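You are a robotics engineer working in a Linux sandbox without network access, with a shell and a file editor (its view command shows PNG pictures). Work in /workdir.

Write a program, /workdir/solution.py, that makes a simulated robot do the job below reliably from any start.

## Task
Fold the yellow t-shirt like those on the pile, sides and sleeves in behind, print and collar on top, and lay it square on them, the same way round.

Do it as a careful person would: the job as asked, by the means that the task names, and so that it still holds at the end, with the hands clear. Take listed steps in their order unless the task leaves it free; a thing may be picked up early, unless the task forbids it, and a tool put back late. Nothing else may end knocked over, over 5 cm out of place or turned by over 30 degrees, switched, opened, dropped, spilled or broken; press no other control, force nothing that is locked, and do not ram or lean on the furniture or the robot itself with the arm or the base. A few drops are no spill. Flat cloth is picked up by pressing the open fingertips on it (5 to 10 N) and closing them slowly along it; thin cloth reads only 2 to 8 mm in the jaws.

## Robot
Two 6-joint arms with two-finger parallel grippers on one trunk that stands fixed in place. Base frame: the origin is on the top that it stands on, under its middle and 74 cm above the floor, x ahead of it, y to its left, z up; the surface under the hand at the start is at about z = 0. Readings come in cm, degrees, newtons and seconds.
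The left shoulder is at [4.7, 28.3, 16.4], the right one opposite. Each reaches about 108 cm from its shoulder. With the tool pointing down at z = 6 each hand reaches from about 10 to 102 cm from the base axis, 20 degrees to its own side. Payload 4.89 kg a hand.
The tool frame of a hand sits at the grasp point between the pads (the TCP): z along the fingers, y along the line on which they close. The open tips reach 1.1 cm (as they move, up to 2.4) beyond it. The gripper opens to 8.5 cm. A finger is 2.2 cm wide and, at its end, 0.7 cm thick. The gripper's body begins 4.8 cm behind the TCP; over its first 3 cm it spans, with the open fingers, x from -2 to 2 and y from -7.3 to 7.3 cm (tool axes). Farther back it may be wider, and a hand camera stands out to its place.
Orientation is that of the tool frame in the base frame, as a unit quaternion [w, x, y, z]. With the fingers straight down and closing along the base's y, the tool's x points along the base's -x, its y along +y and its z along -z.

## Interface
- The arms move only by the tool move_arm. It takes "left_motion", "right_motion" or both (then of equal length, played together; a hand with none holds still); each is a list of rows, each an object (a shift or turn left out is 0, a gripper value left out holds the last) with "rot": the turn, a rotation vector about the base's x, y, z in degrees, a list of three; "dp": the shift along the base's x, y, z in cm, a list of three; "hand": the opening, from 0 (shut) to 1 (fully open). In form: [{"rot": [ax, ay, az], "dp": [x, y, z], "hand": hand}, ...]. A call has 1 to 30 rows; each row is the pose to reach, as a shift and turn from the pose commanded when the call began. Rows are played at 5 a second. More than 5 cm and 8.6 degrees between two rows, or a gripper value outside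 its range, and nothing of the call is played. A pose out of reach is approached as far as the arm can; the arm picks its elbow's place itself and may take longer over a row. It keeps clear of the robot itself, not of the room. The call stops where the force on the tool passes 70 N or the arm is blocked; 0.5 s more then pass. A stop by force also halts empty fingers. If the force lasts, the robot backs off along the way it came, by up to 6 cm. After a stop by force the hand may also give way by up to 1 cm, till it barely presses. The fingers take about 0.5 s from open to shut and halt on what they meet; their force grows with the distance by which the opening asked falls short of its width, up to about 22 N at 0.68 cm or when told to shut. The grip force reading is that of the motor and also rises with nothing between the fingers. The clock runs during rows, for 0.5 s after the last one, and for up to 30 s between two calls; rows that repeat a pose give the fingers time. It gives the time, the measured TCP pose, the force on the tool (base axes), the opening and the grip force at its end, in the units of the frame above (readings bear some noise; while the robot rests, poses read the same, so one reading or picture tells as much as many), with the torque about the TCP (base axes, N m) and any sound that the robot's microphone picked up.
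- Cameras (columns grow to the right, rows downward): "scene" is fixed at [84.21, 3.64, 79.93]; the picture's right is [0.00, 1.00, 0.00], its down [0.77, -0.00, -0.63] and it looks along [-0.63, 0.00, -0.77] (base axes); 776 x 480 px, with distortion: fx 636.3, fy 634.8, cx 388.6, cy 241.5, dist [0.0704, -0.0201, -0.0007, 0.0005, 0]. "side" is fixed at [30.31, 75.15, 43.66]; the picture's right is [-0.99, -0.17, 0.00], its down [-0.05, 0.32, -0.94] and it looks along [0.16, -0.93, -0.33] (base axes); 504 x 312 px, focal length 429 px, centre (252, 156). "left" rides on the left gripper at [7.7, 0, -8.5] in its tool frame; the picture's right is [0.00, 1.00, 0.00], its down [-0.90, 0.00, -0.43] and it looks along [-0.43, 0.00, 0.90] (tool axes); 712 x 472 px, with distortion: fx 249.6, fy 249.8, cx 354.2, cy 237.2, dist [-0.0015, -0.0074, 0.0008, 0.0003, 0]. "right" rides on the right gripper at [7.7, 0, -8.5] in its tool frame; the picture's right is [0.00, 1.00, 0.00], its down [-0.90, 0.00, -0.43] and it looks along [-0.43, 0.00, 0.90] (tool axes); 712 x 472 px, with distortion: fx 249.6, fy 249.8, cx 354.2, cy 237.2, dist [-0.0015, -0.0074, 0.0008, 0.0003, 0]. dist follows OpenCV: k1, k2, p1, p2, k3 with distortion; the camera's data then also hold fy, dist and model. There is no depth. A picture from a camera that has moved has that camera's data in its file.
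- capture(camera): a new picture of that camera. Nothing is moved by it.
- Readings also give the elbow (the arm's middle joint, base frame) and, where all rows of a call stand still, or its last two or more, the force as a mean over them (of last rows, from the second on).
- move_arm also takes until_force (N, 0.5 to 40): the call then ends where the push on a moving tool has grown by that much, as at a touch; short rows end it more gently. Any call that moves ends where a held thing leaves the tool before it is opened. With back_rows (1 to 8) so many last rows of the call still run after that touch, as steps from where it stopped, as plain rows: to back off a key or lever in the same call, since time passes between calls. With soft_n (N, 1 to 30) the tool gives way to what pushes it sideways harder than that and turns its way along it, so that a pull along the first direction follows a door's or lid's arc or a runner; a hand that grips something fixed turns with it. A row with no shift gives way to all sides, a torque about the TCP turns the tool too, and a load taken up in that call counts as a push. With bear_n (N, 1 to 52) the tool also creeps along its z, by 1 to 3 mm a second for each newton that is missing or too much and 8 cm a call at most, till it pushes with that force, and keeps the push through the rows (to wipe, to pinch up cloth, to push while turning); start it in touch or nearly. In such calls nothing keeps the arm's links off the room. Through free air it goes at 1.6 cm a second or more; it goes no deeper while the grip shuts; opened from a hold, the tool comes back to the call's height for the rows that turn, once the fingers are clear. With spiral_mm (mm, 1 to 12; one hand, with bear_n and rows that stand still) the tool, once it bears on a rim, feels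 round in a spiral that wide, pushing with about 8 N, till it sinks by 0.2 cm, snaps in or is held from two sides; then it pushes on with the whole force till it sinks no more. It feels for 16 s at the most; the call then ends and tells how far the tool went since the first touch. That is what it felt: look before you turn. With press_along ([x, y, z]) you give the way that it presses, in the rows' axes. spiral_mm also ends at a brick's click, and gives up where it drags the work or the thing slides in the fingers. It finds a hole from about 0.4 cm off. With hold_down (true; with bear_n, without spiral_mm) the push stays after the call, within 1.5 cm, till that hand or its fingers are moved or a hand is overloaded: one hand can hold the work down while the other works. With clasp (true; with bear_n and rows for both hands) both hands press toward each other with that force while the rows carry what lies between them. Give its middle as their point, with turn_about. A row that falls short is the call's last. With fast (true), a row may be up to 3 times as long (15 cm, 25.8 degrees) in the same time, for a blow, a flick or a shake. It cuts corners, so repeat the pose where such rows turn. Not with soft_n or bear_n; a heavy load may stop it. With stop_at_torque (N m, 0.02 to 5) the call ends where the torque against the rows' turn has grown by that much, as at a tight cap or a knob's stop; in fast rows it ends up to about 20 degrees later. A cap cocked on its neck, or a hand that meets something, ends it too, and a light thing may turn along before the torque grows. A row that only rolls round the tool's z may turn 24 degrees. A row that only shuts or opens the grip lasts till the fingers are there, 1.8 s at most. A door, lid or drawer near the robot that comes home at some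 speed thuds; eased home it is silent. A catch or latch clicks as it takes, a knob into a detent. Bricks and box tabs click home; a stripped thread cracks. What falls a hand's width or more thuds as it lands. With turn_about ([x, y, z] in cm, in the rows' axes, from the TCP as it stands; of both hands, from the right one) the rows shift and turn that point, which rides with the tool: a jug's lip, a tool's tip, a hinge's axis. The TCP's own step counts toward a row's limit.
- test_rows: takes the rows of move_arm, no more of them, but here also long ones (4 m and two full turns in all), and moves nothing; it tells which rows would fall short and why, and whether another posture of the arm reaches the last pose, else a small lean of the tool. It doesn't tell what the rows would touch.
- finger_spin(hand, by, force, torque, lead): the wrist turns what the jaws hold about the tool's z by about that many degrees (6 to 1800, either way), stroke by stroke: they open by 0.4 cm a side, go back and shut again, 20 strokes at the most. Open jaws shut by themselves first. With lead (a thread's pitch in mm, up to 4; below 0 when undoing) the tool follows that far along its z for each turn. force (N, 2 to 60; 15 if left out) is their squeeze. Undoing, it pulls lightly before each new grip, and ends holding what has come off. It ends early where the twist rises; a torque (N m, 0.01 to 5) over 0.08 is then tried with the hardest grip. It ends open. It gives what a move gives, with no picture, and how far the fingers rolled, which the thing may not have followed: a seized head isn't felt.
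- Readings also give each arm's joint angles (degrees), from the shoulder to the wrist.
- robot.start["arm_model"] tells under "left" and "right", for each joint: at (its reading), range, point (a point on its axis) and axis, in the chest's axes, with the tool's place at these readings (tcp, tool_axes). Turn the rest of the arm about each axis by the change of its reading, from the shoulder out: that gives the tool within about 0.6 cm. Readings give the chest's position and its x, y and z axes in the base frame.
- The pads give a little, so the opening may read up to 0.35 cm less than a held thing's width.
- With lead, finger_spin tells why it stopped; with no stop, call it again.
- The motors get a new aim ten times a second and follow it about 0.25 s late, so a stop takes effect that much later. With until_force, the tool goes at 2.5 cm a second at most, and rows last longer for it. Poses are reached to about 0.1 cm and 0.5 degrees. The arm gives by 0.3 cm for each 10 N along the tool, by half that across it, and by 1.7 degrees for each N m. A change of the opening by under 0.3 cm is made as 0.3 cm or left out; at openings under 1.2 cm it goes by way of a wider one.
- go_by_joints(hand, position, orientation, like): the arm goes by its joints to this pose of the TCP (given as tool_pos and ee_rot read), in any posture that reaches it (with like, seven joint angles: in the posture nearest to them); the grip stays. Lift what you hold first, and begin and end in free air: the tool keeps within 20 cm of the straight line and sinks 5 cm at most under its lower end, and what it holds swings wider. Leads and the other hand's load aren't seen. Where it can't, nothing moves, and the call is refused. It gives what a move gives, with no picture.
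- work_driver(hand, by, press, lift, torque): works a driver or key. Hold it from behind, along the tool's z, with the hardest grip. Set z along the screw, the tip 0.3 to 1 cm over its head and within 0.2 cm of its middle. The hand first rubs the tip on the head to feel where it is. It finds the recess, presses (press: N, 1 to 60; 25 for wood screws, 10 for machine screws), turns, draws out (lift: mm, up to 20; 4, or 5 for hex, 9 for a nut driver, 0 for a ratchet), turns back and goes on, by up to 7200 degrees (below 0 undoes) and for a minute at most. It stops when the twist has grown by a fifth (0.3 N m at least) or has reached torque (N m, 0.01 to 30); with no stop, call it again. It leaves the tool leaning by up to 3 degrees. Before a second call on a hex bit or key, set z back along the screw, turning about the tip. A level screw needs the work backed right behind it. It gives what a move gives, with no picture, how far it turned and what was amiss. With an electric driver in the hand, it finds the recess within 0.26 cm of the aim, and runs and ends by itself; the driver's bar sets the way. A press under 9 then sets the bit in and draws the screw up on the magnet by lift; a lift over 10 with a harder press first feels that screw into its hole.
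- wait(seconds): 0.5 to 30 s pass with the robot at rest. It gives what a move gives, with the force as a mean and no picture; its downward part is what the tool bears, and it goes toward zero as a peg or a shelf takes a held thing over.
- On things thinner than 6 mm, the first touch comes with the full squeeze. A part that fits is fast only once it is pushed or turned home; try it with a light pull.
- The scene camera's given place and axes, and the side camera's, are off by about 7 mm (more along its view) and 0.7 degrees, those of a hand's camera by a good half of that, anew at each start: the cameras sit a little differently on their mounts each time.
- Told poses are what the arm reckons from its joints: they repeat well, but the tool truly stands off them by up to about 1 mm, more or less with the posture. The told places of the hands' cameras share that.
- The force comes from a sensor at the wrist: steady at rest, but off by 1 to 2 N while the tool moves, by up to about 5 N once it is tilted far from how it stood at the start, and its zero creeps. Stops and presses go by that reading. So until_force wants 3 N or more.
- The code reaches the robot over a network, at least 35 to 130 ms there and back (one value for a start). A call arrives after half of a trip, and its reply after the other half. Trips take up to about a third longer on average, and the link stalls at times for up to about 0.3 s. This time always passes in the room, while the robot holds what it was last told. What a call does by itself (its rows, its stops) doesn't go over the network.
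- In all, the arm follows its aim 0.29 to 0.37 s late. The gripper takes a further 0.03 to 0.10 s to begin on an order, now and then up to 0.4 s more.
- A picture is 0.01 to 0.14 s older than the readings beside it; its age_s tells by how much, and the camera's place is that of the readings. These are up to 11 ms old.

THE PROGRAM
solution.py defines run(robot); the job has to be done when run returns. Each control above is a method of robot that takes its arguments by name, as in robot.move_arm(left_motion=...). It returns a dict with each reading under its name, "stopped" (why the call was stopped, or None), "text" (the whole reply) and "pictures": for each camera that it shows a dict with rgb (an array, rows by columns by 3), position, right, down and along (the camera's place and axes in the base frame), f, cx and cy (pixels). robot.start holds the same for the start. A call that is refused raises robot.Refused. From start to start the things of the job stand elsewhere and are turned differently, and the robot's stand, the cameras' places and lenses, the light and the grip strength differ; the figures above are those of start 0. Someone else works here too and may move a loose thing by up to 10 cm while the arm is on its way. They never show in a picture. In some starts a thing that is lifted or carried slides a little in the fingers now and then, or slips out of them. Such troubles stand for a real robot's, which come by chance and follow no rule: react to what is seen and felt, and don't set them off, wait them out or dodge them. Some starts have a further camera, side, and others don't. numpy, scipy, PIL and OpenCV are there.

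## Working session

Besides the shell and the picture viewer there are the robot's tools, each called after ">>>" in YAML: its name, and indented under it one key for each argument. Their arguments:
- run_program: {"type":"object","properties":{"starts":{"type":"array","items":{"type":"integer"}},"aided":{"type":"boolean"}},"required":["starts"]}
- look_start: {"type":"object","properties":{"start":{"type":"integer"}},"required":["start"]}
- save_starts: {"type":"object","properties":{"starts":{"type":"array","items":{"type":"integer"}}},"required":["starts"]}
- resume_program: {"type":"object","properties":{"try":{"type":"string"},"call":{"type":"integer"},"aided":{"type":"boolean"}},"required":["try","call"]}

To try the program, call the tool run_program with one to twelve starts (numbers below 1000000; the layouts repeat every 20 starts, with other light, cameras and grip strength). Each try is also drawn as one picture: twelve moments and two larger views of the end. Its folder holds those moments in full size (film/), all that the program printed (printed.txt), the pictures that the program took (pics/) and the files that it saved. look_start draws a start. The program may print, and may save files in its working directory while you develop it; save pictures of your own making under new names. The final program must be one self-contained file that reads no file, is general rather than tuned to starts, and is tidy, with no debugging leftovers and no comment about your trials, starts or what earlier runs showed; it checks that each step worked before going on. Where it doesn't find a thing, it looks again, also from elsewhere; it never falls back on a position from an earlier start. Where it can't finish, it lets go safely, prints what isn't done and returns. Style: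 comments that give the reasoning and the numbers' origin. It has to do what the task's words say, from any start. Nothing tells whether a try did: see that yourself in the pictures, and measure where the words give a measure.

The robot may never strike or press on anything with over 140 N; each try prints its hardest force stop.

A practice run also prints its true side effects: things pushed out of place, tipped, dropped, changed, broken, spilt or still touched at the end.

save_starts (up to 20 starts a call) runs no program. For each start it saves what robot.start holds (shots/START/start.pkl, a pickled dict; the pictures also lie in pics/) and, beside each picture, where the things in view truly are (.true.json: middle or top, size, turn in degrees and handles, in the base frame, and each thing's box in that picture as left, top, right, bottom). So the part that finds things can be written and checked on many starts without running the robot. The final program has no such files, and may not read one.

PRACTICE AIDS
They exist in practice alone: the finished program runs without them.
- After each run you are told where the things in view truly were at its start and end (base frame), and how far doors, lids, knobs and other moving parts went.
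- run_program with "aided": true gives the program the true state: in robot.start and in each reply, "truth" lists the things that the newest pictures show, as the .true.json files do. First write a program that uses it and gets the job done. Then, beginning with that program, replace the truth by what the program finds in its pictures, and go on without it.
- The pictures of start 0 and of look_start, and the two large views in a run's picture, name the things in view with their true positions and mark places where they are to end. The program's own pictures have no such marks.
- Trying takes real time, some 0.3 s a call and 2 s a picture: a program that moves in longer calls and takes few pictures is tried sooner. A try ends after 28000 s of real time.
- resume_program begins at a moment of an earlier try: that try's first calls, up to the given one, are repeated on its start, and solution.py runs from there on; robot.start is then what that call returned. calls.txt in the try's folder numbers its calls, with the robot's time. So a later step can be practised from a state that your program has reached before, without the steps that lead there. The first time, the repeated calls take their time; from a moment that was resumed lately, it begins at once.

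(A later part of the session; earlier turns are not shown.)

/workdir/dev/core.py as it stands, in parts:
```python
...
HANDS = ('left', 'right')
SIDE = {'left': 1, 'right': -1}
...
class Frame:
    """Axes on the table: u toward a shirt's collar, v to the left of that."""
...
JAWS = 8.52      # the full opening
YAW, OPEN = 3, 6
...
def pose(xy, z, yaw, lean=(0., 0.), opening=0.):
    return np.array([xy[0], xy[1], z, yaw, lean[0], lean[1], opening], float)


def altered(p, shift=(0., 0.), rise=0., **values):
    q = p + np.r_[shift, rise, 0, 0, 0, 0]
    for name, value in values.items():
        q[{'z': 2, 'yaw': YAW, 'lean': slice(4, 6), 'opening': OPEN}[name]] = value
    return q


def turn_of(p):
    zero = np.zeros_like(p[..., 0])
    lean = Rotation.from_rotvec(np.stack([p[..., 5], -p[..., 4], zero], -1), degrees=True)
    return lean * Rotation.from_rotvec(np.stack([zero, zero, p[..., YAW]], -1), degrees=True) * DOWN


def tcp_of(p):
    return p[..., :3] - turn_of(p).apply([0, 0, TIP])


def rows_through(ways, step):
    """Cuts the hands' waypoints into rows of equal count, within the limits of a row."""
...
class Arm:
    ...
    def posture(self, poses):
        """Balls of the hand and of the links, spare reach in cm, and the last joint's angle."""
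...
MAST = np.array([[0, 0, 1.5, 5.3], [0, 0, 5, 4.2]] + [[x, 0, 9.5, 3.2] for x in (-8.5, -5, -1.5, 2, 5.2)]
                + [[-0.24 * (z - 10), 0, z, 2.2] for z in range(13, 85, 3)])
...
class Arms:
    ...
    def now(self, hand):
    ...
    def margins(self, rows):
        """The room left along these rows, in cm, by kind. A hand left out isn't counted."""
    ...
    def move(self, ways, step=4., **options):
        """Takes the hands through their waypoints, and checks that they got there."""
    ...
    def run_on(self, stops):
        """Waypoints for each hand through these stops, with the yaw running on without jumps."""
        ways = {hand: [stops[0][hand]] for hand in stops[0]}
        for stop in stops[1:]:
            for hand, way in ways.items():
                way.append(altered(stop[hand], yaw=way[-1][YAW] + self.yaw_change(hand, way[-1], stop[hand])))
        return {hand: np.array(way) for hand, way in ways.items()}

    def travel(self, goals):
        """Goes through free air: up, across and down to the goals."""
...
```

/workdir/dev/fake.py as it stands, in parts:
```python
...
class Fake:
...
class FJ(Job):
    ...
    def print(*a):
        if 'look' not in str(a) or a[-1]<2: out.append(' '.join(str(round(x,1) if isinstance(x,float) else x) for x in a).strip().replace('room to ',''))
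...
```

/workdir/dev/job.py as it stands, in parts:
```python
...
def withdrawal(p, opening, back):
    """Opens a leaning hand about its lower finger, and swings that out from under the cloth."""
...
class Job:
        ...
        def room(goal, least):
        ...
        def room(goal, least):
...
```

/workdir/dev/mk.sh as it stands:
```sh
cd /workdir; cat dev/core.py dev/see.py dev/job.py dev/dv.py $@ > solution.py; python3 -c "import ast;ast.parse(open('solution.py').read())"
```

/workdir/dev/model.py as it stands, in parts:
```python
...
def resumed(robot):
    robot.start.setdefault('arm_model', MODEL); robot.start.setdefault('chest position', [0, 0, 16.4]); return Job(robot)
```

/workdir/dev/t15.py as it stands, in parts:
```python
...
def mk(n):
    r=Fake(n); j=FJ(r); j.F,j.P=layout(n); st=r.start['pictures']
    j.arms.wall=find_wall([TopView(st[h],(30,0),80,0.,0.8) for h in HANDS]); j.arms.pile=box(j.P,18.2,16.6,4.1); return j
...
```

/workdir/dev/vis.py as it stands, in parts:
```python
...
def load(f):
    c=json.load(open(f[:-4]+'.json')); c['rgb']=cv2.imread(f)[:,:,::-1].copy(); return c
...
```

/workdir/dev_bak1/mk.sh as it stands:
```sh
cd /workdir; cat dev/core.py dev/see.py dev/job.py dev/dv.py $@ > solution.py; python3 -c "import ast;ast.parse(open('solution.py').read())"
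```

```bash
cd /workdir; cat runs/024_start9/log.txt
```

```text
[5.7] travel | l [  33.7  -42.6   11.3 -161.3] F[-0.9 -1.  -0.8] w0.0 | r [ 37.7 -54.9  11.4  18.5] F[-1.   0.6  0.2] w0.0
0 [(3.8, 'other arm'), (10.4, 'left mast'), (17.1, 'left reach')]
1 [(3.9, 'other arm'), (10.4, 'left mast'), (17.1, 'left reach')]
2 [(4.0, 'other arm'), (10.5, 'left mast'), (17.0, 'left reach')]
3 [(4.0, 'other arm'), (10.5, 'left mast'), (17.0, 'left reach')]
4 [(4.1, 'other arm'), (10.7, 'left mast'), (17.3, 'left reach')]
5 [(3.9, 'other arm'), (11.0, 'left mast'), (17.4, 'left reach')]
6 [(4.4, 'other arm'), (10.8, 'left mast'), (14.8, 'left reach')]
7 [(5.0, 'other arm'), (10.4, 'left mast'), (12.0, 'left reach')]
8 [(5.7, 'other arm'), (8.9, 'left reach'), (9.9, 'left mast')]
9 [(5.8, 'left reach'), (6.5, 'other arm'), (9.5, 'left mast')]
10 [(2.6, 'left reach'), (5.3, 'other arm'), (9.1, 'left mast')]
11 [(2.6, 'left reach'), (5.3, 'other arm'), (9.1, 'left mast')]
12 [(2.1, 'left reach'), (5.3, 'other arm'), (9.1, 'left mast')]
13 [(1.5, 'left reach'), (5.3, 'other arm'), (9.1, 'left mast')]
dict_keys(['stopped', 'text', 'every row is in reach', 'truth', 'pictures'])
every row is in reach
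time_s: 9.2
left_tool_pos: [32.74, -38.14, 21.44]
left_ee_rot: [0.019, 0.981, 0.16, -0.105]
left_ft_force: [0.0, -0.2, -0.8]
left_torque: [0.01, 0.02, -0.02]
left_grip_width: 0.0
left_gripper_force: 35.5
left_joint angles: [59.0, 54.3, 0.0, 29.3, 81.1, 78.0, -102.8]
left_elbow: [23.2, 12.11, 41.19]
right_tool_pos: [39.24, -59.14, 21.48]
right_ee_rot: [0.0, -0.161, 0.987, -0.001]
right_ft_force: [-0.1, 0.2, -0.7]
right_torque: [-0.02, 0.0, 0.0]
right_grip_width: 0.0
right_gripper_force: 33.8
right_joint angles: [-48.2, -17.3, 0.0, 124.1, 106.8, 90.1, -66.7]
right_elbow: [-1.87, -32.11, 56.99]
left joints allow a turn about the tool's z of: [70.0, -270.0]
right joints allow a turn about the tool's z of: [240.0, -100.0]
chest position: [-0.01, -0.01, 16.42]
chest axes: [[1.0, 0.0, 0.0], [0.0, 1.0, 0.0], [0.0, 0.0, 1.0]]
```

```bash
cd /workdir; tail -6 runs/023_start9/calls.txt; tail -c 900 dev/model.py; cat > dev/r2.py <<'E'
def run(robot):
    try:
        job = resumed(robot); A = job.arms; A.asked = {h: 0 for h in HANDS}
        for h in HANDS: print(A.now(h))
        w = {h: withdrawal(A.now(h), 2.8, 4.) for h in HANDS}
        rows = rows_through({h: np.vstack([A.now(h), w[h]]) for h in HANDS}, 2.5)
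        print(rows)
        try: A.move(w, step=2.5)
        except Trouble as t: print(t)
        print({k: v for k, v in A.reading.items() if k not in ('truth', 'pictures', 'text')}); print(A.reading['text'][:500])
    except Exception: print(traceback.format_exc()[-900:])
E
sh dev/mk.sh dev/model.py dev/r2.py
```

```text
90 164.2 s capture
91 169.7 s move_arm
92 169.7 s capture
93 171.0 s move_arm
94 171.0 s capture
95 172.9 s move_arm
1, -0.0002], [0.0001, 1.0, -0.0001], [0.0002, -0.0001, -1.0]]}, 'right': {'at': [11.47, 10.42, 0.0, 91.75, 102.18, 89.94, 11.43], 'range': [[-170.0, 170.0], [-95.0, 112.0], [0.0, 0.0], [2.0, 164.0], [-66.0, 273.0], [-170.0, 170.0], [-175.0, 175.0]], 'point': [[6.0, -42.0, 0.0], [3.26, -28.48, 0.0], [3.26, -28.48, 0.0], [13.4, -39.78, 41.8], [50.95, -32.17, 33.53], [48.42, -19.72, 33.53], [58.22, -17.72, 23.54]], 'axis': [[0.0, 0.0, 1.0], [-0.1988, 0.98, 0.0], [0.0, 0.0, 0.0], [-0.1988, 0.98, 0.0], [0.1988, -0.98, 0.0], [-0.98, -0.1988, -0.0001], [-0.0001, 0.0011, -1.0]], 'slides': [False, False, False, False, False, False, False], 'tcp': [58.22, -17.7, 9.33], 'tool_axes': [[-1.0, -0.0006, 0.0001], [-0.0006, 1.0, 0.0011], [-0.0001, 0.0011, -1.0]]}}
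def resumed(robot):
    robot.start.setdefault('arm_model', MODEL); robot.start.setdefault('chest position', [0, 0, 16.4]); return Job(robot)
```

>>> resume_program:
  try: "023_start9"
  call: 94
  aided: true

```text
start 9: the program ran to its end; ended at 173 s after 1 calls; force stops 0; side effects: posy tee is still touched; picture: runs/025_start9/film.png
truly, at the start (base frame, cm): yellow t-shirt middle [32.0, -5.3, 0.2], its own corners (two of the hem, then the upper outer ends) [[13.7, -23.0, 0.2], [9.6, 6.8, 0.2], [38.9, 18.8, 0.3], [45.1, -26.8, 0.3]], the middle of its top edge [49.8, -2.9, 0.2], 100% lying open; folded yellow t-shirt middle [34.7, -49.1, 3.0], turned -71.0 degrees; folded yellow t-shirt middle [35.4, -49.1, 1.0], turned -74.0 degrees; silk primula pot middle [64.0, 42.8, 6.5], turned -90.0 degrees
truly, at the end (base frame, cm): yellow t-shirt middle [34.3, -49.2, 5.5], its own corners (two of the hem, then the upper outer ends) [[39.3, -41.4, 4.9], [42.4, -52.4, 4.9], [35.9, -45.4, 5.0], [38.0, -49.8, 4.6]], the middle of its top edge [43.5, -46.6, 4.5], 28% lying open; folded yellow t-shirt middle [34.7, -49.1, 3.0], turned -71.0 degrees; folded yellow t-shirt middle [35.4, -49.1, 1.0], turned -74.0 degrees
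```

```bash
cd /workdir; cat runs/025_start9/log.txt | cut -c1-1200
```

```text
[  33.31  -42.67    5.43 -161.41    9.48  -28.52    0.  ]
[ 37.47 -55.03   5.38  18.22  -9.79  28.13   0.  ]
{'left': array([[  33.31,  -42.67,    5.64, -161.41,    9.48,  -28.52,    0.93],
       [  33.31,  -42.67,    5.85, -161.41,    9.48,  -28.52,    1.87],
       [  33.31,  -42.67,    6.06, -161.41,    9.48,  -28.52,    2.8 ],
       [  33.31,  -42.67,    6.06, -161.41,    9.48,  -28.52,    2.8 ],
       [  32.82,  -41.22,    7.35, -161.41,    8.41,  -25.32,    2.8 ],
       [  32.33,  -39.76,    8.63, -161.41,    7.33,  -22.13,    2.8 ],
       [  32.25,  -39.53,    9.13, -161.41,    5.48,  -16.6 ,    2.8 ],
       [  32.17,  -39.29,    9.63, -161.41,    3.62,  -11.08,    2.8 ],
       [  32.09,  -39.05,   10.13, -161.41,    1.76,   -5.56,    2.8 ],
       [  32.01,  -38.82,   10.63, -161.41,   -0.1 ,   -0.03,    2.8 ],
       [  32.01,  -38.82,   10.63, -161.41,   -0.1 ,   -0.03,    2.8 ],
       [  32.01,  -38.82,   12.13, -161.41,   -0.1 ,   -0.03,    2.8 ],
       [  32.01,  -38.82,   13.63, -161.41,   -0.1 ,   -0.03,    2.8 ]]), 'right': array([[ 37.47, -55.03,   5.59,  18.22,  -9.79,  28.13,   0.93],
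       [ 37.47, -55.03,   5.79,  18.22,  -9.79,  28.13,   1.87],
       [ 37.47, -55.03,   6.  ,  18.22,  -9.79,  28.13,   2.8 ],
       [ 37.47, -55.03,   6.  ,  18.22,  -9.79,  28.13,   2.8 ],
       [ 37.95, -56.48,   7.29,  18.22,  -8.74,  24.94,   2.8 ],
       [ 38.42, -57.94,   8.59,  18.22,  -7.69,  21.75,   2.8 ],
       [ 38.5 , -58.17,   9.09,  18.22,  -5.89,  16.27,   2.8 ],
       [ 38.58, -58.41,   9.59,  18.22,  -4.09,  10.8 ,   2.8 ],
       [ 38.66, -58.65,  10.09,  18.22,  -2.28,   5.32,   2.8 ],
       [ 38.74, -58.89,  10.59,  18.22,  -0.48,  -0.16,   2.8 ],
       [ 38.74, -58.89,  10.59,  18.22,  -0.48,  -0.16,   2.8 ],
       [ 38.74, -58.89,  12.09,  18.22,  -0.48,  -0.16,   2.8 ],
       [ 38.74, -58.89,  13.59,  18.22,  -0.48,  -0.16,   2.8 ]])}
[172.9] run | l [  32.7  -41.2    7.2 -161.3] F[-0.2 -0.2 -1. ] w2.76 | r [ 38.4 -57.9   8.5  18.3] F[-1.1  0.  -0.4] w2.83
the left hand fell short
{'stopped': None, 'time_s': 172.9, 'left_tool_pos': [32.4, -40.22, 9.33], 'left_ee_rot': [0.226, 0.961, 0.158, 0.036], 'left_ft_force': [-0.2, -0.2, -1.0], 'left_torque': [-0.02, 0.01, 0.09], 'left_grip_width': 2.76, 'left_gripper_force': 0.0, 'left_joint angles': [62.1, 46.9, 0.0, 71.8, 144.7, 85.9, -98.2], 'left_elbow': [19.9, 14.29, 45.4], 'left hand out of reach, approached as far as the arm can': 'row 6 (row 6: the arm would meet the other arm; short by 1.9 cm and 3.0 degrees)', 'right_tool_pos': [38.73, -58.8, 10.7], 'right_ee_rot': [-0.033, -0.156, 0.967, 0.197], 'right_ft_force': [-1.1, 0.0, -0.4], 'right_torque': [-0.01, -0.12, -0.08], 'right_grip_width': 2.83, 'right_gripper_force': 0.0, 'right_joint angles': [-53.5, 0.5, 0.0, 123.9, 102.5, 83.1, -73.2], 'right_elbow': [6.79, -41.9, 58.89], "left joints allow a turn about the tool's z of": [0.0, -110.0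], "right joints allow a turn about the tool's z of": [240.0, -100.0], 'chest position': [-0.01, -0.01, 16.42], 'chest axes': [[1.0, 0.0, 0.0], [0.0, 1.0, 0.0], [0.0, 0.0, 1.0]]}
time_s: 172.9
left_tool_pos: [32.4, -40.22, 9.33]
left_ee_rot: [0.226, 0.961, 0.158, 0.036]
left_ft_force: [-0.2, -0.2, -1.0]
left_torque: [-0.02, 0.01, 0.09]
left_grip_width: 2.76
left_gripper_force: 0.0
left_joint angles: [62.1, 46.9, 0.0, 71.8, 144.7, 85.9, -98.2]
left_elbow: [19.9, 14.29, 45.4]
left hand out of reach, approached as far as the arm can: row 6 (row 6: the arm would meet the other arm; short by 1.9 cm and 3.0 degrees)
right_tool_pos: [38.73, -58.8, 10.7]
right_ee_rot: [-0.033, -
```

```bash
cd /workdir; cat > dev/t17.py <<'E'
exec(open('dev/t15.py').read().split("if __name__=='__main__'")[0])
j=mk(9); A=j.arms
for dz in (0,6):
  L=np.array([[32.7,-41.2,7.2+dz,-161.3,8.4,-25.3,2.8],[32.33,-39.76,8.63+dz,-161.41,7.33,-22.13,2.8]]); R=np.array([[38.4,-57.9,8.5+dz,18.3,-7.7,21.75,2.8]]*2)
  b={}
  for h,p in (('left',L),('right',R)):
    t,l,r,_,_=A.arm[h].posture(p); b[h]=np.hstack([t,l,r]); n=(t.shape[1],l.shape[1],r.shape[1])
  for k in (0,1):
    d=np.linalg.norm(b['left'][k][:,None,:3]-b['right'][k][None,:,:3],axis=-1)-b['left'][k][:,None,3]-b['right'][k][None,:,3]
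    o=np.dstack(np.unravel_index(np.argsort(d.ravel()),d.shape))[0][:6]
    print(dz,k,n,[(int(i),int(jj),round(d[i,jj],1)) for i,jj in o]); 
  print(b['left'][1][[0,1,2,3,4,5,6,8,9]+list(range(18,40))].round(0).tolist()) if dz==0 else 0
  print(b['right'][1][[0,1,2,3,4,5,6,8,9]+list(range(18,40))].round(0).tolist()) if dz==0 else 0
E
python3 dev/t17.py; grep -l test_rows dev/*.py
```

```text
0 0 (18, 22, 17) [(9, 47, 2.3), (8, 47, 2.5), (1, 47, 2.8), (5, 51, 2.8), (39, 51, 2.8), (4, 51, 2.8)]
0 1 (18, 22, 17) [(8, 47, 2.4), (9, 47, 2.8), (4, 51, 2.9), (38, 51, 2.9), (39, 51, 2.9), (9, 49, 3.0)]
[[31.0, -36.0, 19.0, 4.0], [31.0, -34.0, 22.0, 4.0], [30.0, -33.0, 26.0, 4.0], [30.0, -31.0, 29.0, 4.0], [29.0, -30.0, 33.0, 4.0], [29.0, -29.0, 35.0, 4.0], [38.0, -33.0, 19.0, 2.0], [28.0, -36.0, 20.0, 2.0], [27.0, -35.0, 22.0, 2.0], [7.0, 8.0, 47.0, 6.0], [11.0, 11.0, 47.0, 6.0], [16.0, 13.0, 47.0, 6.0], [20.0, 16.0, 47.0, 6.0], [20.0, 16.0, 47.0, 4.0], [22.0, 12.0, 45.0, 4.0], [24.0, 9.0, 43.0, 4.0], [25.0, 5.0, 41.0, 4.0], [27.0, 2.0, 39.0, 4.0], [29.0, -2.0, 37.0, 4.0], [31.0, -5.0, 35.0, 4.0], [33.0, -8.0, 33.0, 4.0], [35.0, -12.0, 31.0, 4.0], [36.0, -15.0, 29.0, 4.0], [38.0, -15.0, 29.0, 4.0], [33.0, -17.0, 29.0, 4.0], [29.0, -19.0, 29.0, 4.0], [25.0, -22.0, 29.0, 4.0], [24.0, -20.0, 28.0, 4.0], [26.0, -23.0, 30.0, 4.0], [27.0, -27.0, 31.0, 4.0], [29.0, -30.0, 33.0, 4.0]]
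[[40.0, -62.0, 19.0, 4.0], [40.0, -63.0, 22.0, 4.0], [41.0, -65.0, 25.0, 4.0], [41.0, -66.0, 29.0, 4.0], [42.0, -68.0, 33.0, 4.0], [42.0, -69.0, 35.0, 4.0], [33.0, -64.0, 19.0, 2.0], [43.0, -61.0, 19.0, 2.0], [43.0, -62.0, 22.0, 2.0], [18.0, -33.0, 59.0, 6.0], [14.0, -36.0, 59.0, 6.0], [10.0, -39.0, 59.0, 6.0], [6.0, -42.0, 59.0, 6.0], [6.0, -42.0, 59.0, 4.0], [8.0, -45.0, 56.0, 4.0], [11.0, -48.0, 54.0, 4.0], [13.0, -51.0, 52.0, 4.0], [15.0, -54.0, 49.0, 4.0], [17.0, -57.0, 47.0, 4.0], [19.0, -60.0, 44.0, 4.0], [21.0, -63.0, 42.0, 4.0], [23.0, -65.0, 39.0, 4.0], [26.0, -68.0, 37.0, 4.0], [24.0, -69.0, 37.0, 4.0], [28.0, -66.0, 37.0, 4.0], [32.0, -63.0, 37.0, 4.0], [36.0, -60.0, 37.0, 4.0], [35.0, -59.0, 37.0, 4.0], [37.0, -62.0, 36.0, 4.0], [40.0, -65.0, 34.0, 4.0], [42.0, -68.0, 33.0, 4.0]]
6 0 (18, 22, 17) [(38, 52, 3.1), (38, 51, 3.1), (5, 52, 3.4), (39, 52, 3.4), (4, 52, 3.4), (37, 51, 3.5)]
6 1 (18, 22, 17) [(38, 52, 3.0), (4, 52, 3.5), (39, 52, 3.5), (37, 52, 3.6), (5, 53, 3.6), (9, 50, 3.7)]
dev/lib0.py
dev/p2.py
```

```bash
cd /workdir; cat > dev/p3.py <<'E'
import re, pickle
def run(robot):
    A = Job(robot).arms; rng = np.random.default_rng(int(robot.start['left_tool_pos'][0] * 100)); out = []; t0 = time.time()
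    A.travel({'left': pose((40, 22), 20, 0, opening=2), 'right': pose((40, -25), 20, 0, opening=2)})
    start = {h: A.now(h) for h in HANDS}
    while len(out) < 170 and time.time() - t0 < 500:
        kind = rng.integers(3)
        F = Frame(rng.uniform([24, -54], [52, -22]), rng.uniform(-35, 40)) if kind == 0 else Frame(rng.uniform([18, -20], [55, 25]), rng.uniform(-70, 70)) if kind == 1 else Frame(rng.uniform([-18, -26], [15, -8]), rng.uniform(-130, -40))
        a = {h: pose(F(rng.normal(0, 2), SIDE[h] * rng.uniform(5, 12)), rng.uniform(1.5, 12), F.yaw + rng.choice([0, 0, 180, -90 * SIDE[h]]), -SIDE[h] * rng.uniform(0, 45) * F.v - rng.uniform(-35, 35) * F.u, rng.choice([0, 3, 6])) for h in HANDS}
        if A.room(a) < 3.5: continue
        b = {h: a[h] + np.r_[rng.normal(0, 4, 2), 0, rng.normal(0, 12), rng.normal(0, 14, 2), 0] for h in HANDS}
        m = A.margins({h: b[h][None] for h in HANDS}); k = min(m, key=m.get)
        if not -6 < m[k] < -3 or 'reach' in k or 'wrist' in k or 'table' in k: continue
        w = A.run_on([start, {h: altered(a[h], z=20) for h in HANDS}, a, b])
        first = {h: np.vstack([np.linspace(w[h][0], w[h][1], 8)[1:], w[h][2]]) for h in HANDS}
        if A.room(rows_through({h: w[h][:3] for h in HANDS}, 4.)) < 3: continue
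        rows = {h: np.vstack([first[h], np.linspace(w[h][2], w[h][3], 23)[1:]]) for h in HANDS}
        mo = {h + '_motion': [{'dp': s.tolist(), 'rot': t.tolist(), 'hand': float(p[OPEN] / JAWS)} for s, t, p in zip(tcp_of(rows[h]) - tcp_of(start[h]), (turn_of(rows[h]) * turn_of(start[h]).inv()).as_rotvec(degrees=True), rows[h])] for h in HANDS}
        try: r = robot.test_rows(**mo)
        except Exception as e: print(str(e)[:200]); continue
        out.append((kind, rows, r['text']))
    pickle.dump(out, open('cal.pkl', 'wb')); print(len(out))
E
sh dev/mk.sh dev/p3.py
```

```text
(no output)
```

>>> run_program:
  starts: [2,5,13]
  aided: true

```text
start 2: the program ran to its end; ended at 53 s after 171 calls; force stops 0; side effects: none; picture: runs/026_start2/film.png
truly, at the start (base frame, cm): yellow t-shirt middle [47.3, -4.5, 0.2], its own corners (two of the hem, then the upper outer ends) [[29.5, -22.7, 0.2], [24.6, 7.0, 0.3], [53.5, 19.8, 0.3], [61.0, -25.6, 0.3]], the middle of its top edge [65.0, -1.6, 0.2], 100% lying open; folded yellow t-shirt middle [43.8, -39.1, 3.0], turned -107.0 degrees; folded yellow t-shirt middle [43.9, -39.9, 1.0], turned -109.0 degrees
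truly, at the end (base frame, cm): yellow t-shirt middle [47.3, -4.5, 0.2], its own corners (two of the hem, then the upper outer ends) [[29.5, -22.7, 0.2], [24.6, 7.0, 0.3], [53.5, 19.8, 0.3], [61.0, -25.6, 0.3]], the middle of its top edge [65.0, -1.6, 0.2], 100% lying open; folded yellow t-shirt middle [43.8, -39.1, 3.0], turned -107.0 degrees; folded yellow t-shirt middle [43.9, -39.9, 1.0], turned -109.0 degrees

start 5: the program ran to its end; ended at 62 s after 171 calls; force stops 0; side effects: none; picture: runs/026_start5/film.png
truly, at the start (base frame, cm): yellow t-shirt middle [44.4, 11.2, 0.2], its own corners (two of the hem, then the upper outer ends) [[23.4, -3.2, 0.2], [24.4, 26.9, 0.3], [55.3, 33.8, 0.3], [53.7, -12.2, 0.3]], the middle of its top edge [62.4, 10.6, 0.2], 100% lying open; folded yellow t-shirt middle [28.3, -36.3, 3.0], turned -78.0 degrees
truly, at the end (base frame, cm): yellow t-shirt middle [44.4, 11.2, 0.2], its own corners (two of the hem, then the upper outer ends) [[23.4, -3.2, 0.2], [24.4, 26.9, 0.3], [55.3, 33.8, 0.3], [53.7, -12.2, 0.3]], the middle of its top edge [62.4, 10.6, 0.2], 100% lying open; folded yellow t-shirt middle [28.3, -36.3, 3.0], turned -78.0 degrees; folded yellow t-shirt middle [29.0, -36.4, 1.0], turned -81.0 degrees

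start 13: the program ran to its end; ended at 58 s after 171 calls; force stops 0; side effects: none; picture: runs/026_start13/film.png
truly, at the start (base frame, cm): yellow t-shirt middle [32.6, -3.3, 0.2], its own corners (two of the hem, then the upper outer ends) [[10.5, -15.9, 0.2], [14.0, 14.1, 0.3], [45.3, 18.5, 0.3], [40.0, -27.3, 0.3]], the middle of its top edge [50.5, -5.3, 0.2], 100% lying open; folded yellow t-shirt middle [34.9, -45.0, 3.0], turned -83.0 degrees; folded yellow t-shirt middle [35.6, -45.2, 1.0], turned -85.0 degrees
truly, at the end (base frame, cm): yellow t-shirt middle [32.6, -3.3, 0.2], its own corners (two of the hem, then the upper outer ends) [[10.5, -15.9, 0.2], [14.0, 14.1, 0.3], [45.3, 18.5, 0.3], [40.0, -27.3, 0.3]], the middle of its top edge [50.5, -5.3, 0.2], 100% lying open; folded yellow t-shirt middle [34.9, -45.0, 3.0], turned -83.0 degrees; folded yellow t-shirt middle [35.6, -45.2, 1.0], turned -85.0 degrees; silk primula pot middle [69.0, 42.8, 6.5], turned -90.0 degrees
```

```bash
cd /workdir; tail -n 3 runs/026_*/log.txt; python3 -c "
import pickle
o=pickle.load(open('runs/026_start2/cal.pkl','rb'))
for k,r,t in o[:6]: print(k,t[:420]); print()
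"
```

```text
==> runs/026_start13/log.txt <==
[2.4] travel | l [40. 22. 20. -0.] F[ 0.1 -0.7  0.6] w2.04 | r [ 40.  -25.   20.   -0.3] F[ 0.3 -0.1 -0.4] w1.99
170

==> runs/026_start2/log.txt <==
[2.1] travel | l [40.  22.  20.   0.1] F[ 0.4 -0.3  0.5] w1.99 | r [ 40. -25.  20.  -0.] F[ 0.6 -0.6  0.1] w1.96
170

==> runs/026_start5/log.txt <==
[2.2] travel | l [40.  22.  20.   0.1] F[ 0.7 -0.2  0. ] w2.0 | r [ 40. -25.  20.   0.] F[0.5 0.8 0. ] w2.05
170
2 right hand would fall short: row 17, 18, 19, 20, 21, 22, 23, 24, 25, 26, 27, 28, 29, 30 (row 17: the arm would meet the robot's body; short by 0.4 cm and 1.0 degrees; no clear posture reaches the last pose from here; it does with the tool turned by [-30.0, 4.0, -3.0] degrees about the base axes)

1 right hand would fall short: row 28, 29, 30 (row 28: the arm would meet the other arm; short by 0.2 cm and 353.0 degrees; another posture of the arm reaches the last pose)

1 every row is in reach

0 right hand would fall short: row 24, 25, 26, 27, 28, 29, 30 (row 24: the arm would meet the robot's body; short by 0.5 cm and 1.0 degrees; no clear posture reaches the last pose from here; it does with the tool turned by [-13.0, -5.0, -6.0] degrees about the base axes)

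1 left hand would fall short: row 26, 27, 28, 29, 30 (row 26: the arm would meet the robot's body; short by 0.6 cm and 3.0 degrees; another posture of the arm reaches the last pose)

2 right hand would fall short: row 20, 21, 22, 23, 24, 25, 26, 27, 28, 29, 30 (row 20: the arm would meet the robot's body; short by 0.1 cm and 3.0 degrees; no clear posture reaches the last pose from here; it does with the tool turned by [-15.0, -1.0, 2.0] degrees about the base axes)
```

```bash
cd /workdir; cat > dev/t18.py <<'E'
exec(open('dev/t15.py').read().split("if __name__=='__main__'")[0])
import re,collections
A=Job(Fake(2)).arms
names=['body']*2+['wrist']*4+['cam']*2+['box']*2+['fing']*8+['elbow']*4+['fore']*10+['w1']*4+['w2']*4+['base']*4+['sh']*4+['upper']*9
def pairs(rows,k):
    b={}
    for h in HANDS:
        t,l,r,_,_=A.arm[h].posture(rows[h][k:k+1]); b[h]=np.hstack([t,l,r])[0]
    D=lambda a,c:np.linalg.norm(a[:,None,:3]-c[None,:,:3],axis=-1)-a[:,None,3]-c[None,:,3]
    out=[]
    d=D(b['left'],b['right']); i,j=np.unravel_index(d.argmin(),d.shape); out.append((d.min(),'other',*sorted((names[i],names[j]))))
    for h in HANDS:
        d=D(b[h],MAST); i,j=np.unravel_index(d.argmin(),d.shape); out.append((d.min(),'mast',names[i],'foot' if j<7 else 'pole'))
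        d=D(b[h][:18],b[h][40:]); i,j=np.unravel_index(d.argmin(),d.shape); out.append((d.min(),'own',names[i],names[40+j]))
    return out
res=collections.defaultdict(list); why=collections.Counter()
for f in glob.glob('runs/026_*/cal.pkl'):
  for kind,rows,t in pickle.load(open(f,'rb')):
    ms=re.findall(r'\(row (\d+): ([^;]*);',t)
    if not ms: p=min(pairs(rows,29)); res[('free',p[1])].append(round(p[0],1)); continue
    k,w=min((int(a),b) for a,b in ms); why[w]+=1
    if 'meet' not in w: continue
    ps=[p for p in pairs(rows,k-1) if (p[1]=='other')==('other' in w) or 'other' not in w]
    p=min(ps); res[(w[19:],)+p[1:]].append(round(p[0],1))
print(why)
for k in sorted(res): v=np.array(sorted(res[k])); print(k,len(v),'median',round(np.median(v),1),'top',v[-4:])
E
python3 dev/t18.py
```

```text
Counter({"the arm would meet the robot's body": 172, 'the arm would meet the other arm': 77, 'joint 6 at its end (1 is at the shoulder)': 61, "the arm can't take that pose from this posture": 1, 'joint 3 at its end (1 is at the shoulder)': 1})
('free', 'mast') 19 median -2.7 top [-2.2 -2.2 -2.2 -2.1]
('free', 'other') 179 median -3.1 top [-2. -2. -2. -2.]
('the other arm', 'other', 'base', 'box') 1 median 0.9 top [0.9]
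('the other arm', 'other', 'base', 'cam') 1 median -0.4 top [-0.4]
('the other arm', 'other', 'base', 'fing') 1 median 0.6 top [0.6]
('the other arm', 'other', 'base', 'wrist') 1 median -1.2 top [-1.2]
('the other arm', 'other', 'body', 'fing') 2 median -3.1 top [-4.1 -2.1]
('the other arm', 'other', 'box', 'sh') 4 median 1.0 top [0.4 1.  1.  1.4]
('the other arm', 'other', 'box', 'w1') 1 median 8.4 top [8.4]
('the other arm', 'other', 'box', 'wrist') 1 median -0.7 top [-0.7]
('the other arm', 'other', 'cam', 'sh') 4 median -0.1 top [-0.4 -0.3  0.1  1.5]
('the other arm', 'other', 'cam', 'w2') 2 median -0.8 top [-1.5 -0.2]
('the other arm', 'other', 'cam', 'wrist') 2 median -1.2 top [-2.1 -0.4]
('the other arm', 'other', 'fing', 'fing') 5 median -1.7 top [-2.  -1.7 -0.3 10.7]
('the other arm', 'other', 'fing', 'sh') 2 median 0.6 top [0.1 1.2]
('the other arm', 'other', 'fing', 'w2') 1 median -1.6 top [-1.6]
('the other arm', 'other', 'fing', 'wrist') 2 median -0.9 top [-1.5 -0.3]
('the other arm', 'other', 'sh', 'w2') 6 median 1.3 top [1.3 1.3 1.3 5.6]
('the other arm', 'other', 'sh', 'wrist') 3 median 0.9 top [-0.   0.9  1.1]
('the other arm', 'other', 'upper', 'w2') 5 median -0.2 top [-0.5 -0.2  1.1  1.7]
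('the other arm', 'other', 'upper', 'wrist') 19 median -0.8 top [1.  1.3 1.3 1.4]
('the other arm', 'other', 'w1', 'w1') 1 median 0.0 top [-0.]
('the other arm', 'other', 'w1', 'w2') 2 median 1.0 top [0.7 1.4]
('the other arm', 'other', 'w2', 'w2') 1 median -1.0 top [-1.]
('the other arm', 'other', 'w2', 'wrist') 9 median -0.9 top [-0.9 -0.8 -0.7  0.2]
('the other arm', 'other', 'wrist', 'wrist') 1 median -1.2 top [-1.2]
("the robot's body", 'mast', 'body', 'foot') 1 median -2.5 top [-2.5]
("the robot's body", 'mast', 'box', 'foot') 1 median -1.3 top [-1.3]
("the robot's body", 'mast', 'box', 'pole') 1 median -0.9 top [-0.9]
("the robot's body", 'mast', 'cam', 'pole') 4 median 2.4 top [-2.  -1.   5.7  9.1]
("the robot's body", 'mast', 'elbow', 'pole') 10 median -0.3 top [1.  1.2 1.6 6.2]
("the robot's body", 'mast', 'fing', 'foot') 5 median -1.0 top [-1.2 -1.  -0.1  6.6]
("the robot's body", 'mast', 'fore', 'pole') 3 median 1.6 top [0.8 1.6 1.7]
("the robot's body", 'mast', 'w1', 'pole') 9 median -0.6 top [-0.5 -0.1  0.1  1.2]
("the robot's body", 'mast', 'w2', 'foot') 5 median -3.4 top [-4.3 -3.4 -3.3 -2.3]
("the robot's body", 'mast', 'w2', 'pole') 11 median -1.3 top [-1.  -0.6 -0.6 -0.3]
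("the robot's body", 'mast', 'wrist', 'pole') 32 median -1.2 top [-0.8 -0.8 -0.7 -0.6]
("the robot's body", 'other', 'base', 'fing') 1 median 2.1 top [2.1]
("the robot's body", 'other', 'elbow', 'elbow') 1 median 0.3 top [0.3]
("the robot's body", 'other', 'fing', 'fing') 4 median 3.8 top [-2.3  2.2  5.3  8.1]
("the robot's body", 'own', 'box', 'sh') 1 median 2.4 top [2.4]
("the robot's body", 'own', 'cam', 'base') 1 median 0.5 top [0.5]
("the robot's body", 'own', 'cam', 'sh') 38 median 0.7 top [1.9 2.4 2.6 3.2]
("the robot's body", 'own', 'fing', 'sh') 27 median 1.7 top [4.8 5.  7.  8.2]
("the robot's body", 'own', 'wrist', 'upper') 17 median 1.9 top [ 6.6  7.3 10.2 11.3]
```

```bash
cd /workdir; cat >> dev/t18.py <<'E'
print()
for f in glob.glob('runs/026_*/cal.pkl'):
  for kind,rows,t in pickle.load(open(f,'rb')):
    ms=re.findall(r'(left|right) hand would[^(]*\(row (\d+): ([^;]*);',t)
    if not ms: continue
    k,w,h=min((int(a),b,h) for h,a,b in ms)
    if 'meet' not in w: continue
    p=min(pairs(rows,k-1))
    if p[0]<1.8: continue
    tt,l,r,sp,_=A.arm[h].posture(rows[h][k-1:k]); b=np.hstack([tt,l,r])[0]
    D=lambda a,c:np.linalg.norm(a[:,None,:3]-c[None,:,:3],axis=-1)-a[:,None,3]-c[None,:,3]
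    d1=D(b[[0,1,2,6,7,8,9]+list(range(10,18))],b[18:36]); i,j=np.unravel_index(d1.argmin(),d1.shape)
    d2=D(b[32:40],b[40:]); i2,j2=np.unravel_index(d2.argmin(),d2.shape)
    print(k,h[0],w[19:26],round(p[0],1),p[1:],'| hand-links',round(d1.min(),1),i,names[18+j],'| links-root',round(d2.min(),1),names[32+i2],names[40+j2],'| spare',sp.round(0),rows[h][k-1][:3].round(0))
E
python3 dev/t18.py | sed -n '/^$/,$p'
```

```text
18 r the rob 4.8 ('own', 'fing', 'sh') | hand-links 4.3 2 w1 | links-root 6.7 w2 upper | spare [5.] [ 29. -39.   5.]
16 r the rob 10.2 ('own', 'wrist', 'upper') | hand-links 4.3 2 w1 | links-root 2.1 w2 upper | spare [0.] [ 45. -22.  12.]
13 r the rob 5.7 ('mast', 'cam', 'pole') | hand-links 4.3 2 w1 | links-root -0.6 w2 upper | spare [-2.] [27. -6.  8.]
17 l the rob 8.1 ('other', 'fing', 'fing') | hand-links 4.3 2 w1 | links-root 1.5 w2 upper | spare [-0.] [32. 11.  2.]
20 l the rob 4.5 ('own', 'wrist', 'upper') | hand-links 4.3 2 w1 | links-root 1.8 w2 sh | spare [-1.] [21.  1.  7.]
16 r the rob 2.0 ('own', 'fing', 'sh') | hand-links 4.3 2 w1 | links-root 5.5 w2 upper | spare [4.] [  4. -26.   6.]
20 r the rob 2.1 ('own', 'fing', 'sh') | hand-links 4.0 2 w1 | links-root 9.1 w2 upper | spare [6.] [  2. -33.  11.]
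7 r the rob 6.2 ('mast', 'elbow', 'pole') | hand-links 4.3 2 w1 | links-root 17.1 w2 upper | spare [9.] [ 33. -33.  20.]
14 r the rob 7.0 ('own', 'fing', 'sh') | hand-links 4.3 2 w1 | links-root 2.4 w2 upper | spare [1.] [ 16. -12.   8.]
17 r the rob 3.2 ('own', 'cam', 'sh') | hand-links 4.3 2 w1 | links-root 2.2 w2 upper | spare [1.] [  3. -22.   4.]
17 r the rob 2.7 ('own', 'fing', 'sh') | hand-links 4.3 2 w1 | links-root 3.0 w2 upper | spare [1.] [  2. -26.   3.]
20 r the rob 2.2 ('other', 'fing', 'fing') | hand-links 4.3 2 w1 | links-root 2.5 w2 upper | spare [1.] [  6. -20.   4.]
18 r the rob 6.6 ('mast', 'fing', 'foot') | hand-links 4.0 2 w1 | links-root 0.7 w2 upper | spare [-1.] [ 14. -13.   4.]
18 r the rob 6.6 ('own', 'wrist', 'upper') | hand-links 4.3 2 w1 | links-root 2.3 w2 sh | spare [0.] [30. -9.  3.]
19 l the rob 2.6 ('own', 'wrist', 'upper') | hand-links 4.3 2 w1 | links-root 2.6 w2 sh | spare [-0.] [39. 15.  4.]
16 r the rob 3.1 ('own', 'wrist', 'upper') | hand-links 4.3 2 w1 | links-root 2.7 w2 sh | spare [0.] [23. -3.  3.]
19 l the rob 8.2 ('own', 'fing', 'sh') | hand-links 4.3 2 w1 | links-root 1.8 w2 upper | spare [0.] [15. 10. 10.]
20 r the rob 2.1 ('other', 'base', 'fing') | hand-links 4.3 2 w1 | links-root 2.4 w2 upper | spare [1.] [ -5. -28.   3.]
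15 r the rob 7.3 ('own', 'wrist', 'upper') | hand-links 4.3 2 w1 | links-root 2.5 w2 sh | spare [0.] [34. -7.  4.]
17 r the rob 1.9 ('own', 'cam', 'sh') | hand-links 4.3 2 w1 | links-root 5.0 w2 upper | spare [3.] [ 12. -26.   7.]
14 r the rob 9.1 ('mast', 'cam', 'pole') | hand-links 4.3 2 w1 | links-root 2.2 w2 upper | spare [1.] [ 13. -13.   9.]
24 r the rob 4.8 ('own', 'wrist', 'upper') | hand-links 4.3 2 w1 | links-root 2.4 w1 base | spare [0.] [ 40. -12.   2.]
19 l the rob 2.8 ('own', 'fing', 'sh') | hand-links 4.3 2 w1 | links-root 7.0 w2 upper | spare [5.] [16. 21.  9.]
24 r the rob 1.8 ('own', 'fing', 'sh') | hand-links 4.3 2 w1 | links-root 8.0 w2 upper | spare [6.] [ 29. -48.   5.]
23 r the rob 5.3 ('other', 'fing', 'fing') | hand-links 4.3 2 w1 | links-root 2.3 w2 sh | spare [0.] [ 48. -32.   3.]
24 r the rob 5.0 ('own', 'fing', 'sh') | hand-links 4.3 2 w1 | links-root 1.9 w2 upper | spare [0.] [ 33. -37.   2.]
16 r the rob 11.3 ('own', 'wrist', 'upper') | hand-links 4.3 2 w1 | links-root 0.9 w2 upper | spare [-1.] [ 49. -37.  10.]
9 l the oth 5.6 ('other', 'sh', 'w2') | hand-links 4.3 2 w1 | links-root 28.8 w2 upper | spare [15.] [ 41. -40.   3.]
19 r the rob 2.4 ('own', 'cam', 'sh') | hand-links 4.3 2 w1 | links-root 3.4 w2 upper | spare [1.] [ 40. -46.  11.]
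19 r the rob 3.8 ('own', 'fing', 'sh') | hand-links 4.3 2 w1 | links-root 3.0 w2 upper | spare [1.] [ 28. -34.   3.]
7 l the oth 5.7 ('mast', 'fing', 'pole') | hand-links 4.3 2 w1 | links-root 27.7 w2 upper | spare [15.] [  7. -13.  20.]
15 l the rob 2.4 ('own', 'box', 'sh') | hand-links 4.3 2 w1 | links-root 7.0 w2 upper | spare [5.] [24. 26.  5.]
19 r the rob 1.9 ('own', 'wrist', 'upper') | hand-links 4.3 2 w1 | links-root 3.9 w1 base | spare [2.] [23. -1.  2.]
23 r the rob 2.6 ('own', 'cam', 'sh') | hand-links 4.3 2 w1 | links-root 2.2 w2 upper | spare [1.] [ 33. -30.   5.]
7 l the oth 8.4 ('other', 'box', 'w1') | hand-links 4.3 2 w1 | links-root 27.6 w2 upper | spare [16.] [ -1. -18.  20.]
19 r the rob 2.1 ('own', 'fing', 'sh') | hand-links 4.3 2 w1 | links-root 15.8 w2 upper | spare [16.] [ 23. -31.  12.]
24 r the rob 2.2 ('own', 'fing', 'sh') | hand-links 4.3 2 w1 | links-root 8.0 w2 upper | spare [6.] [ 25. -36.   7.]
```

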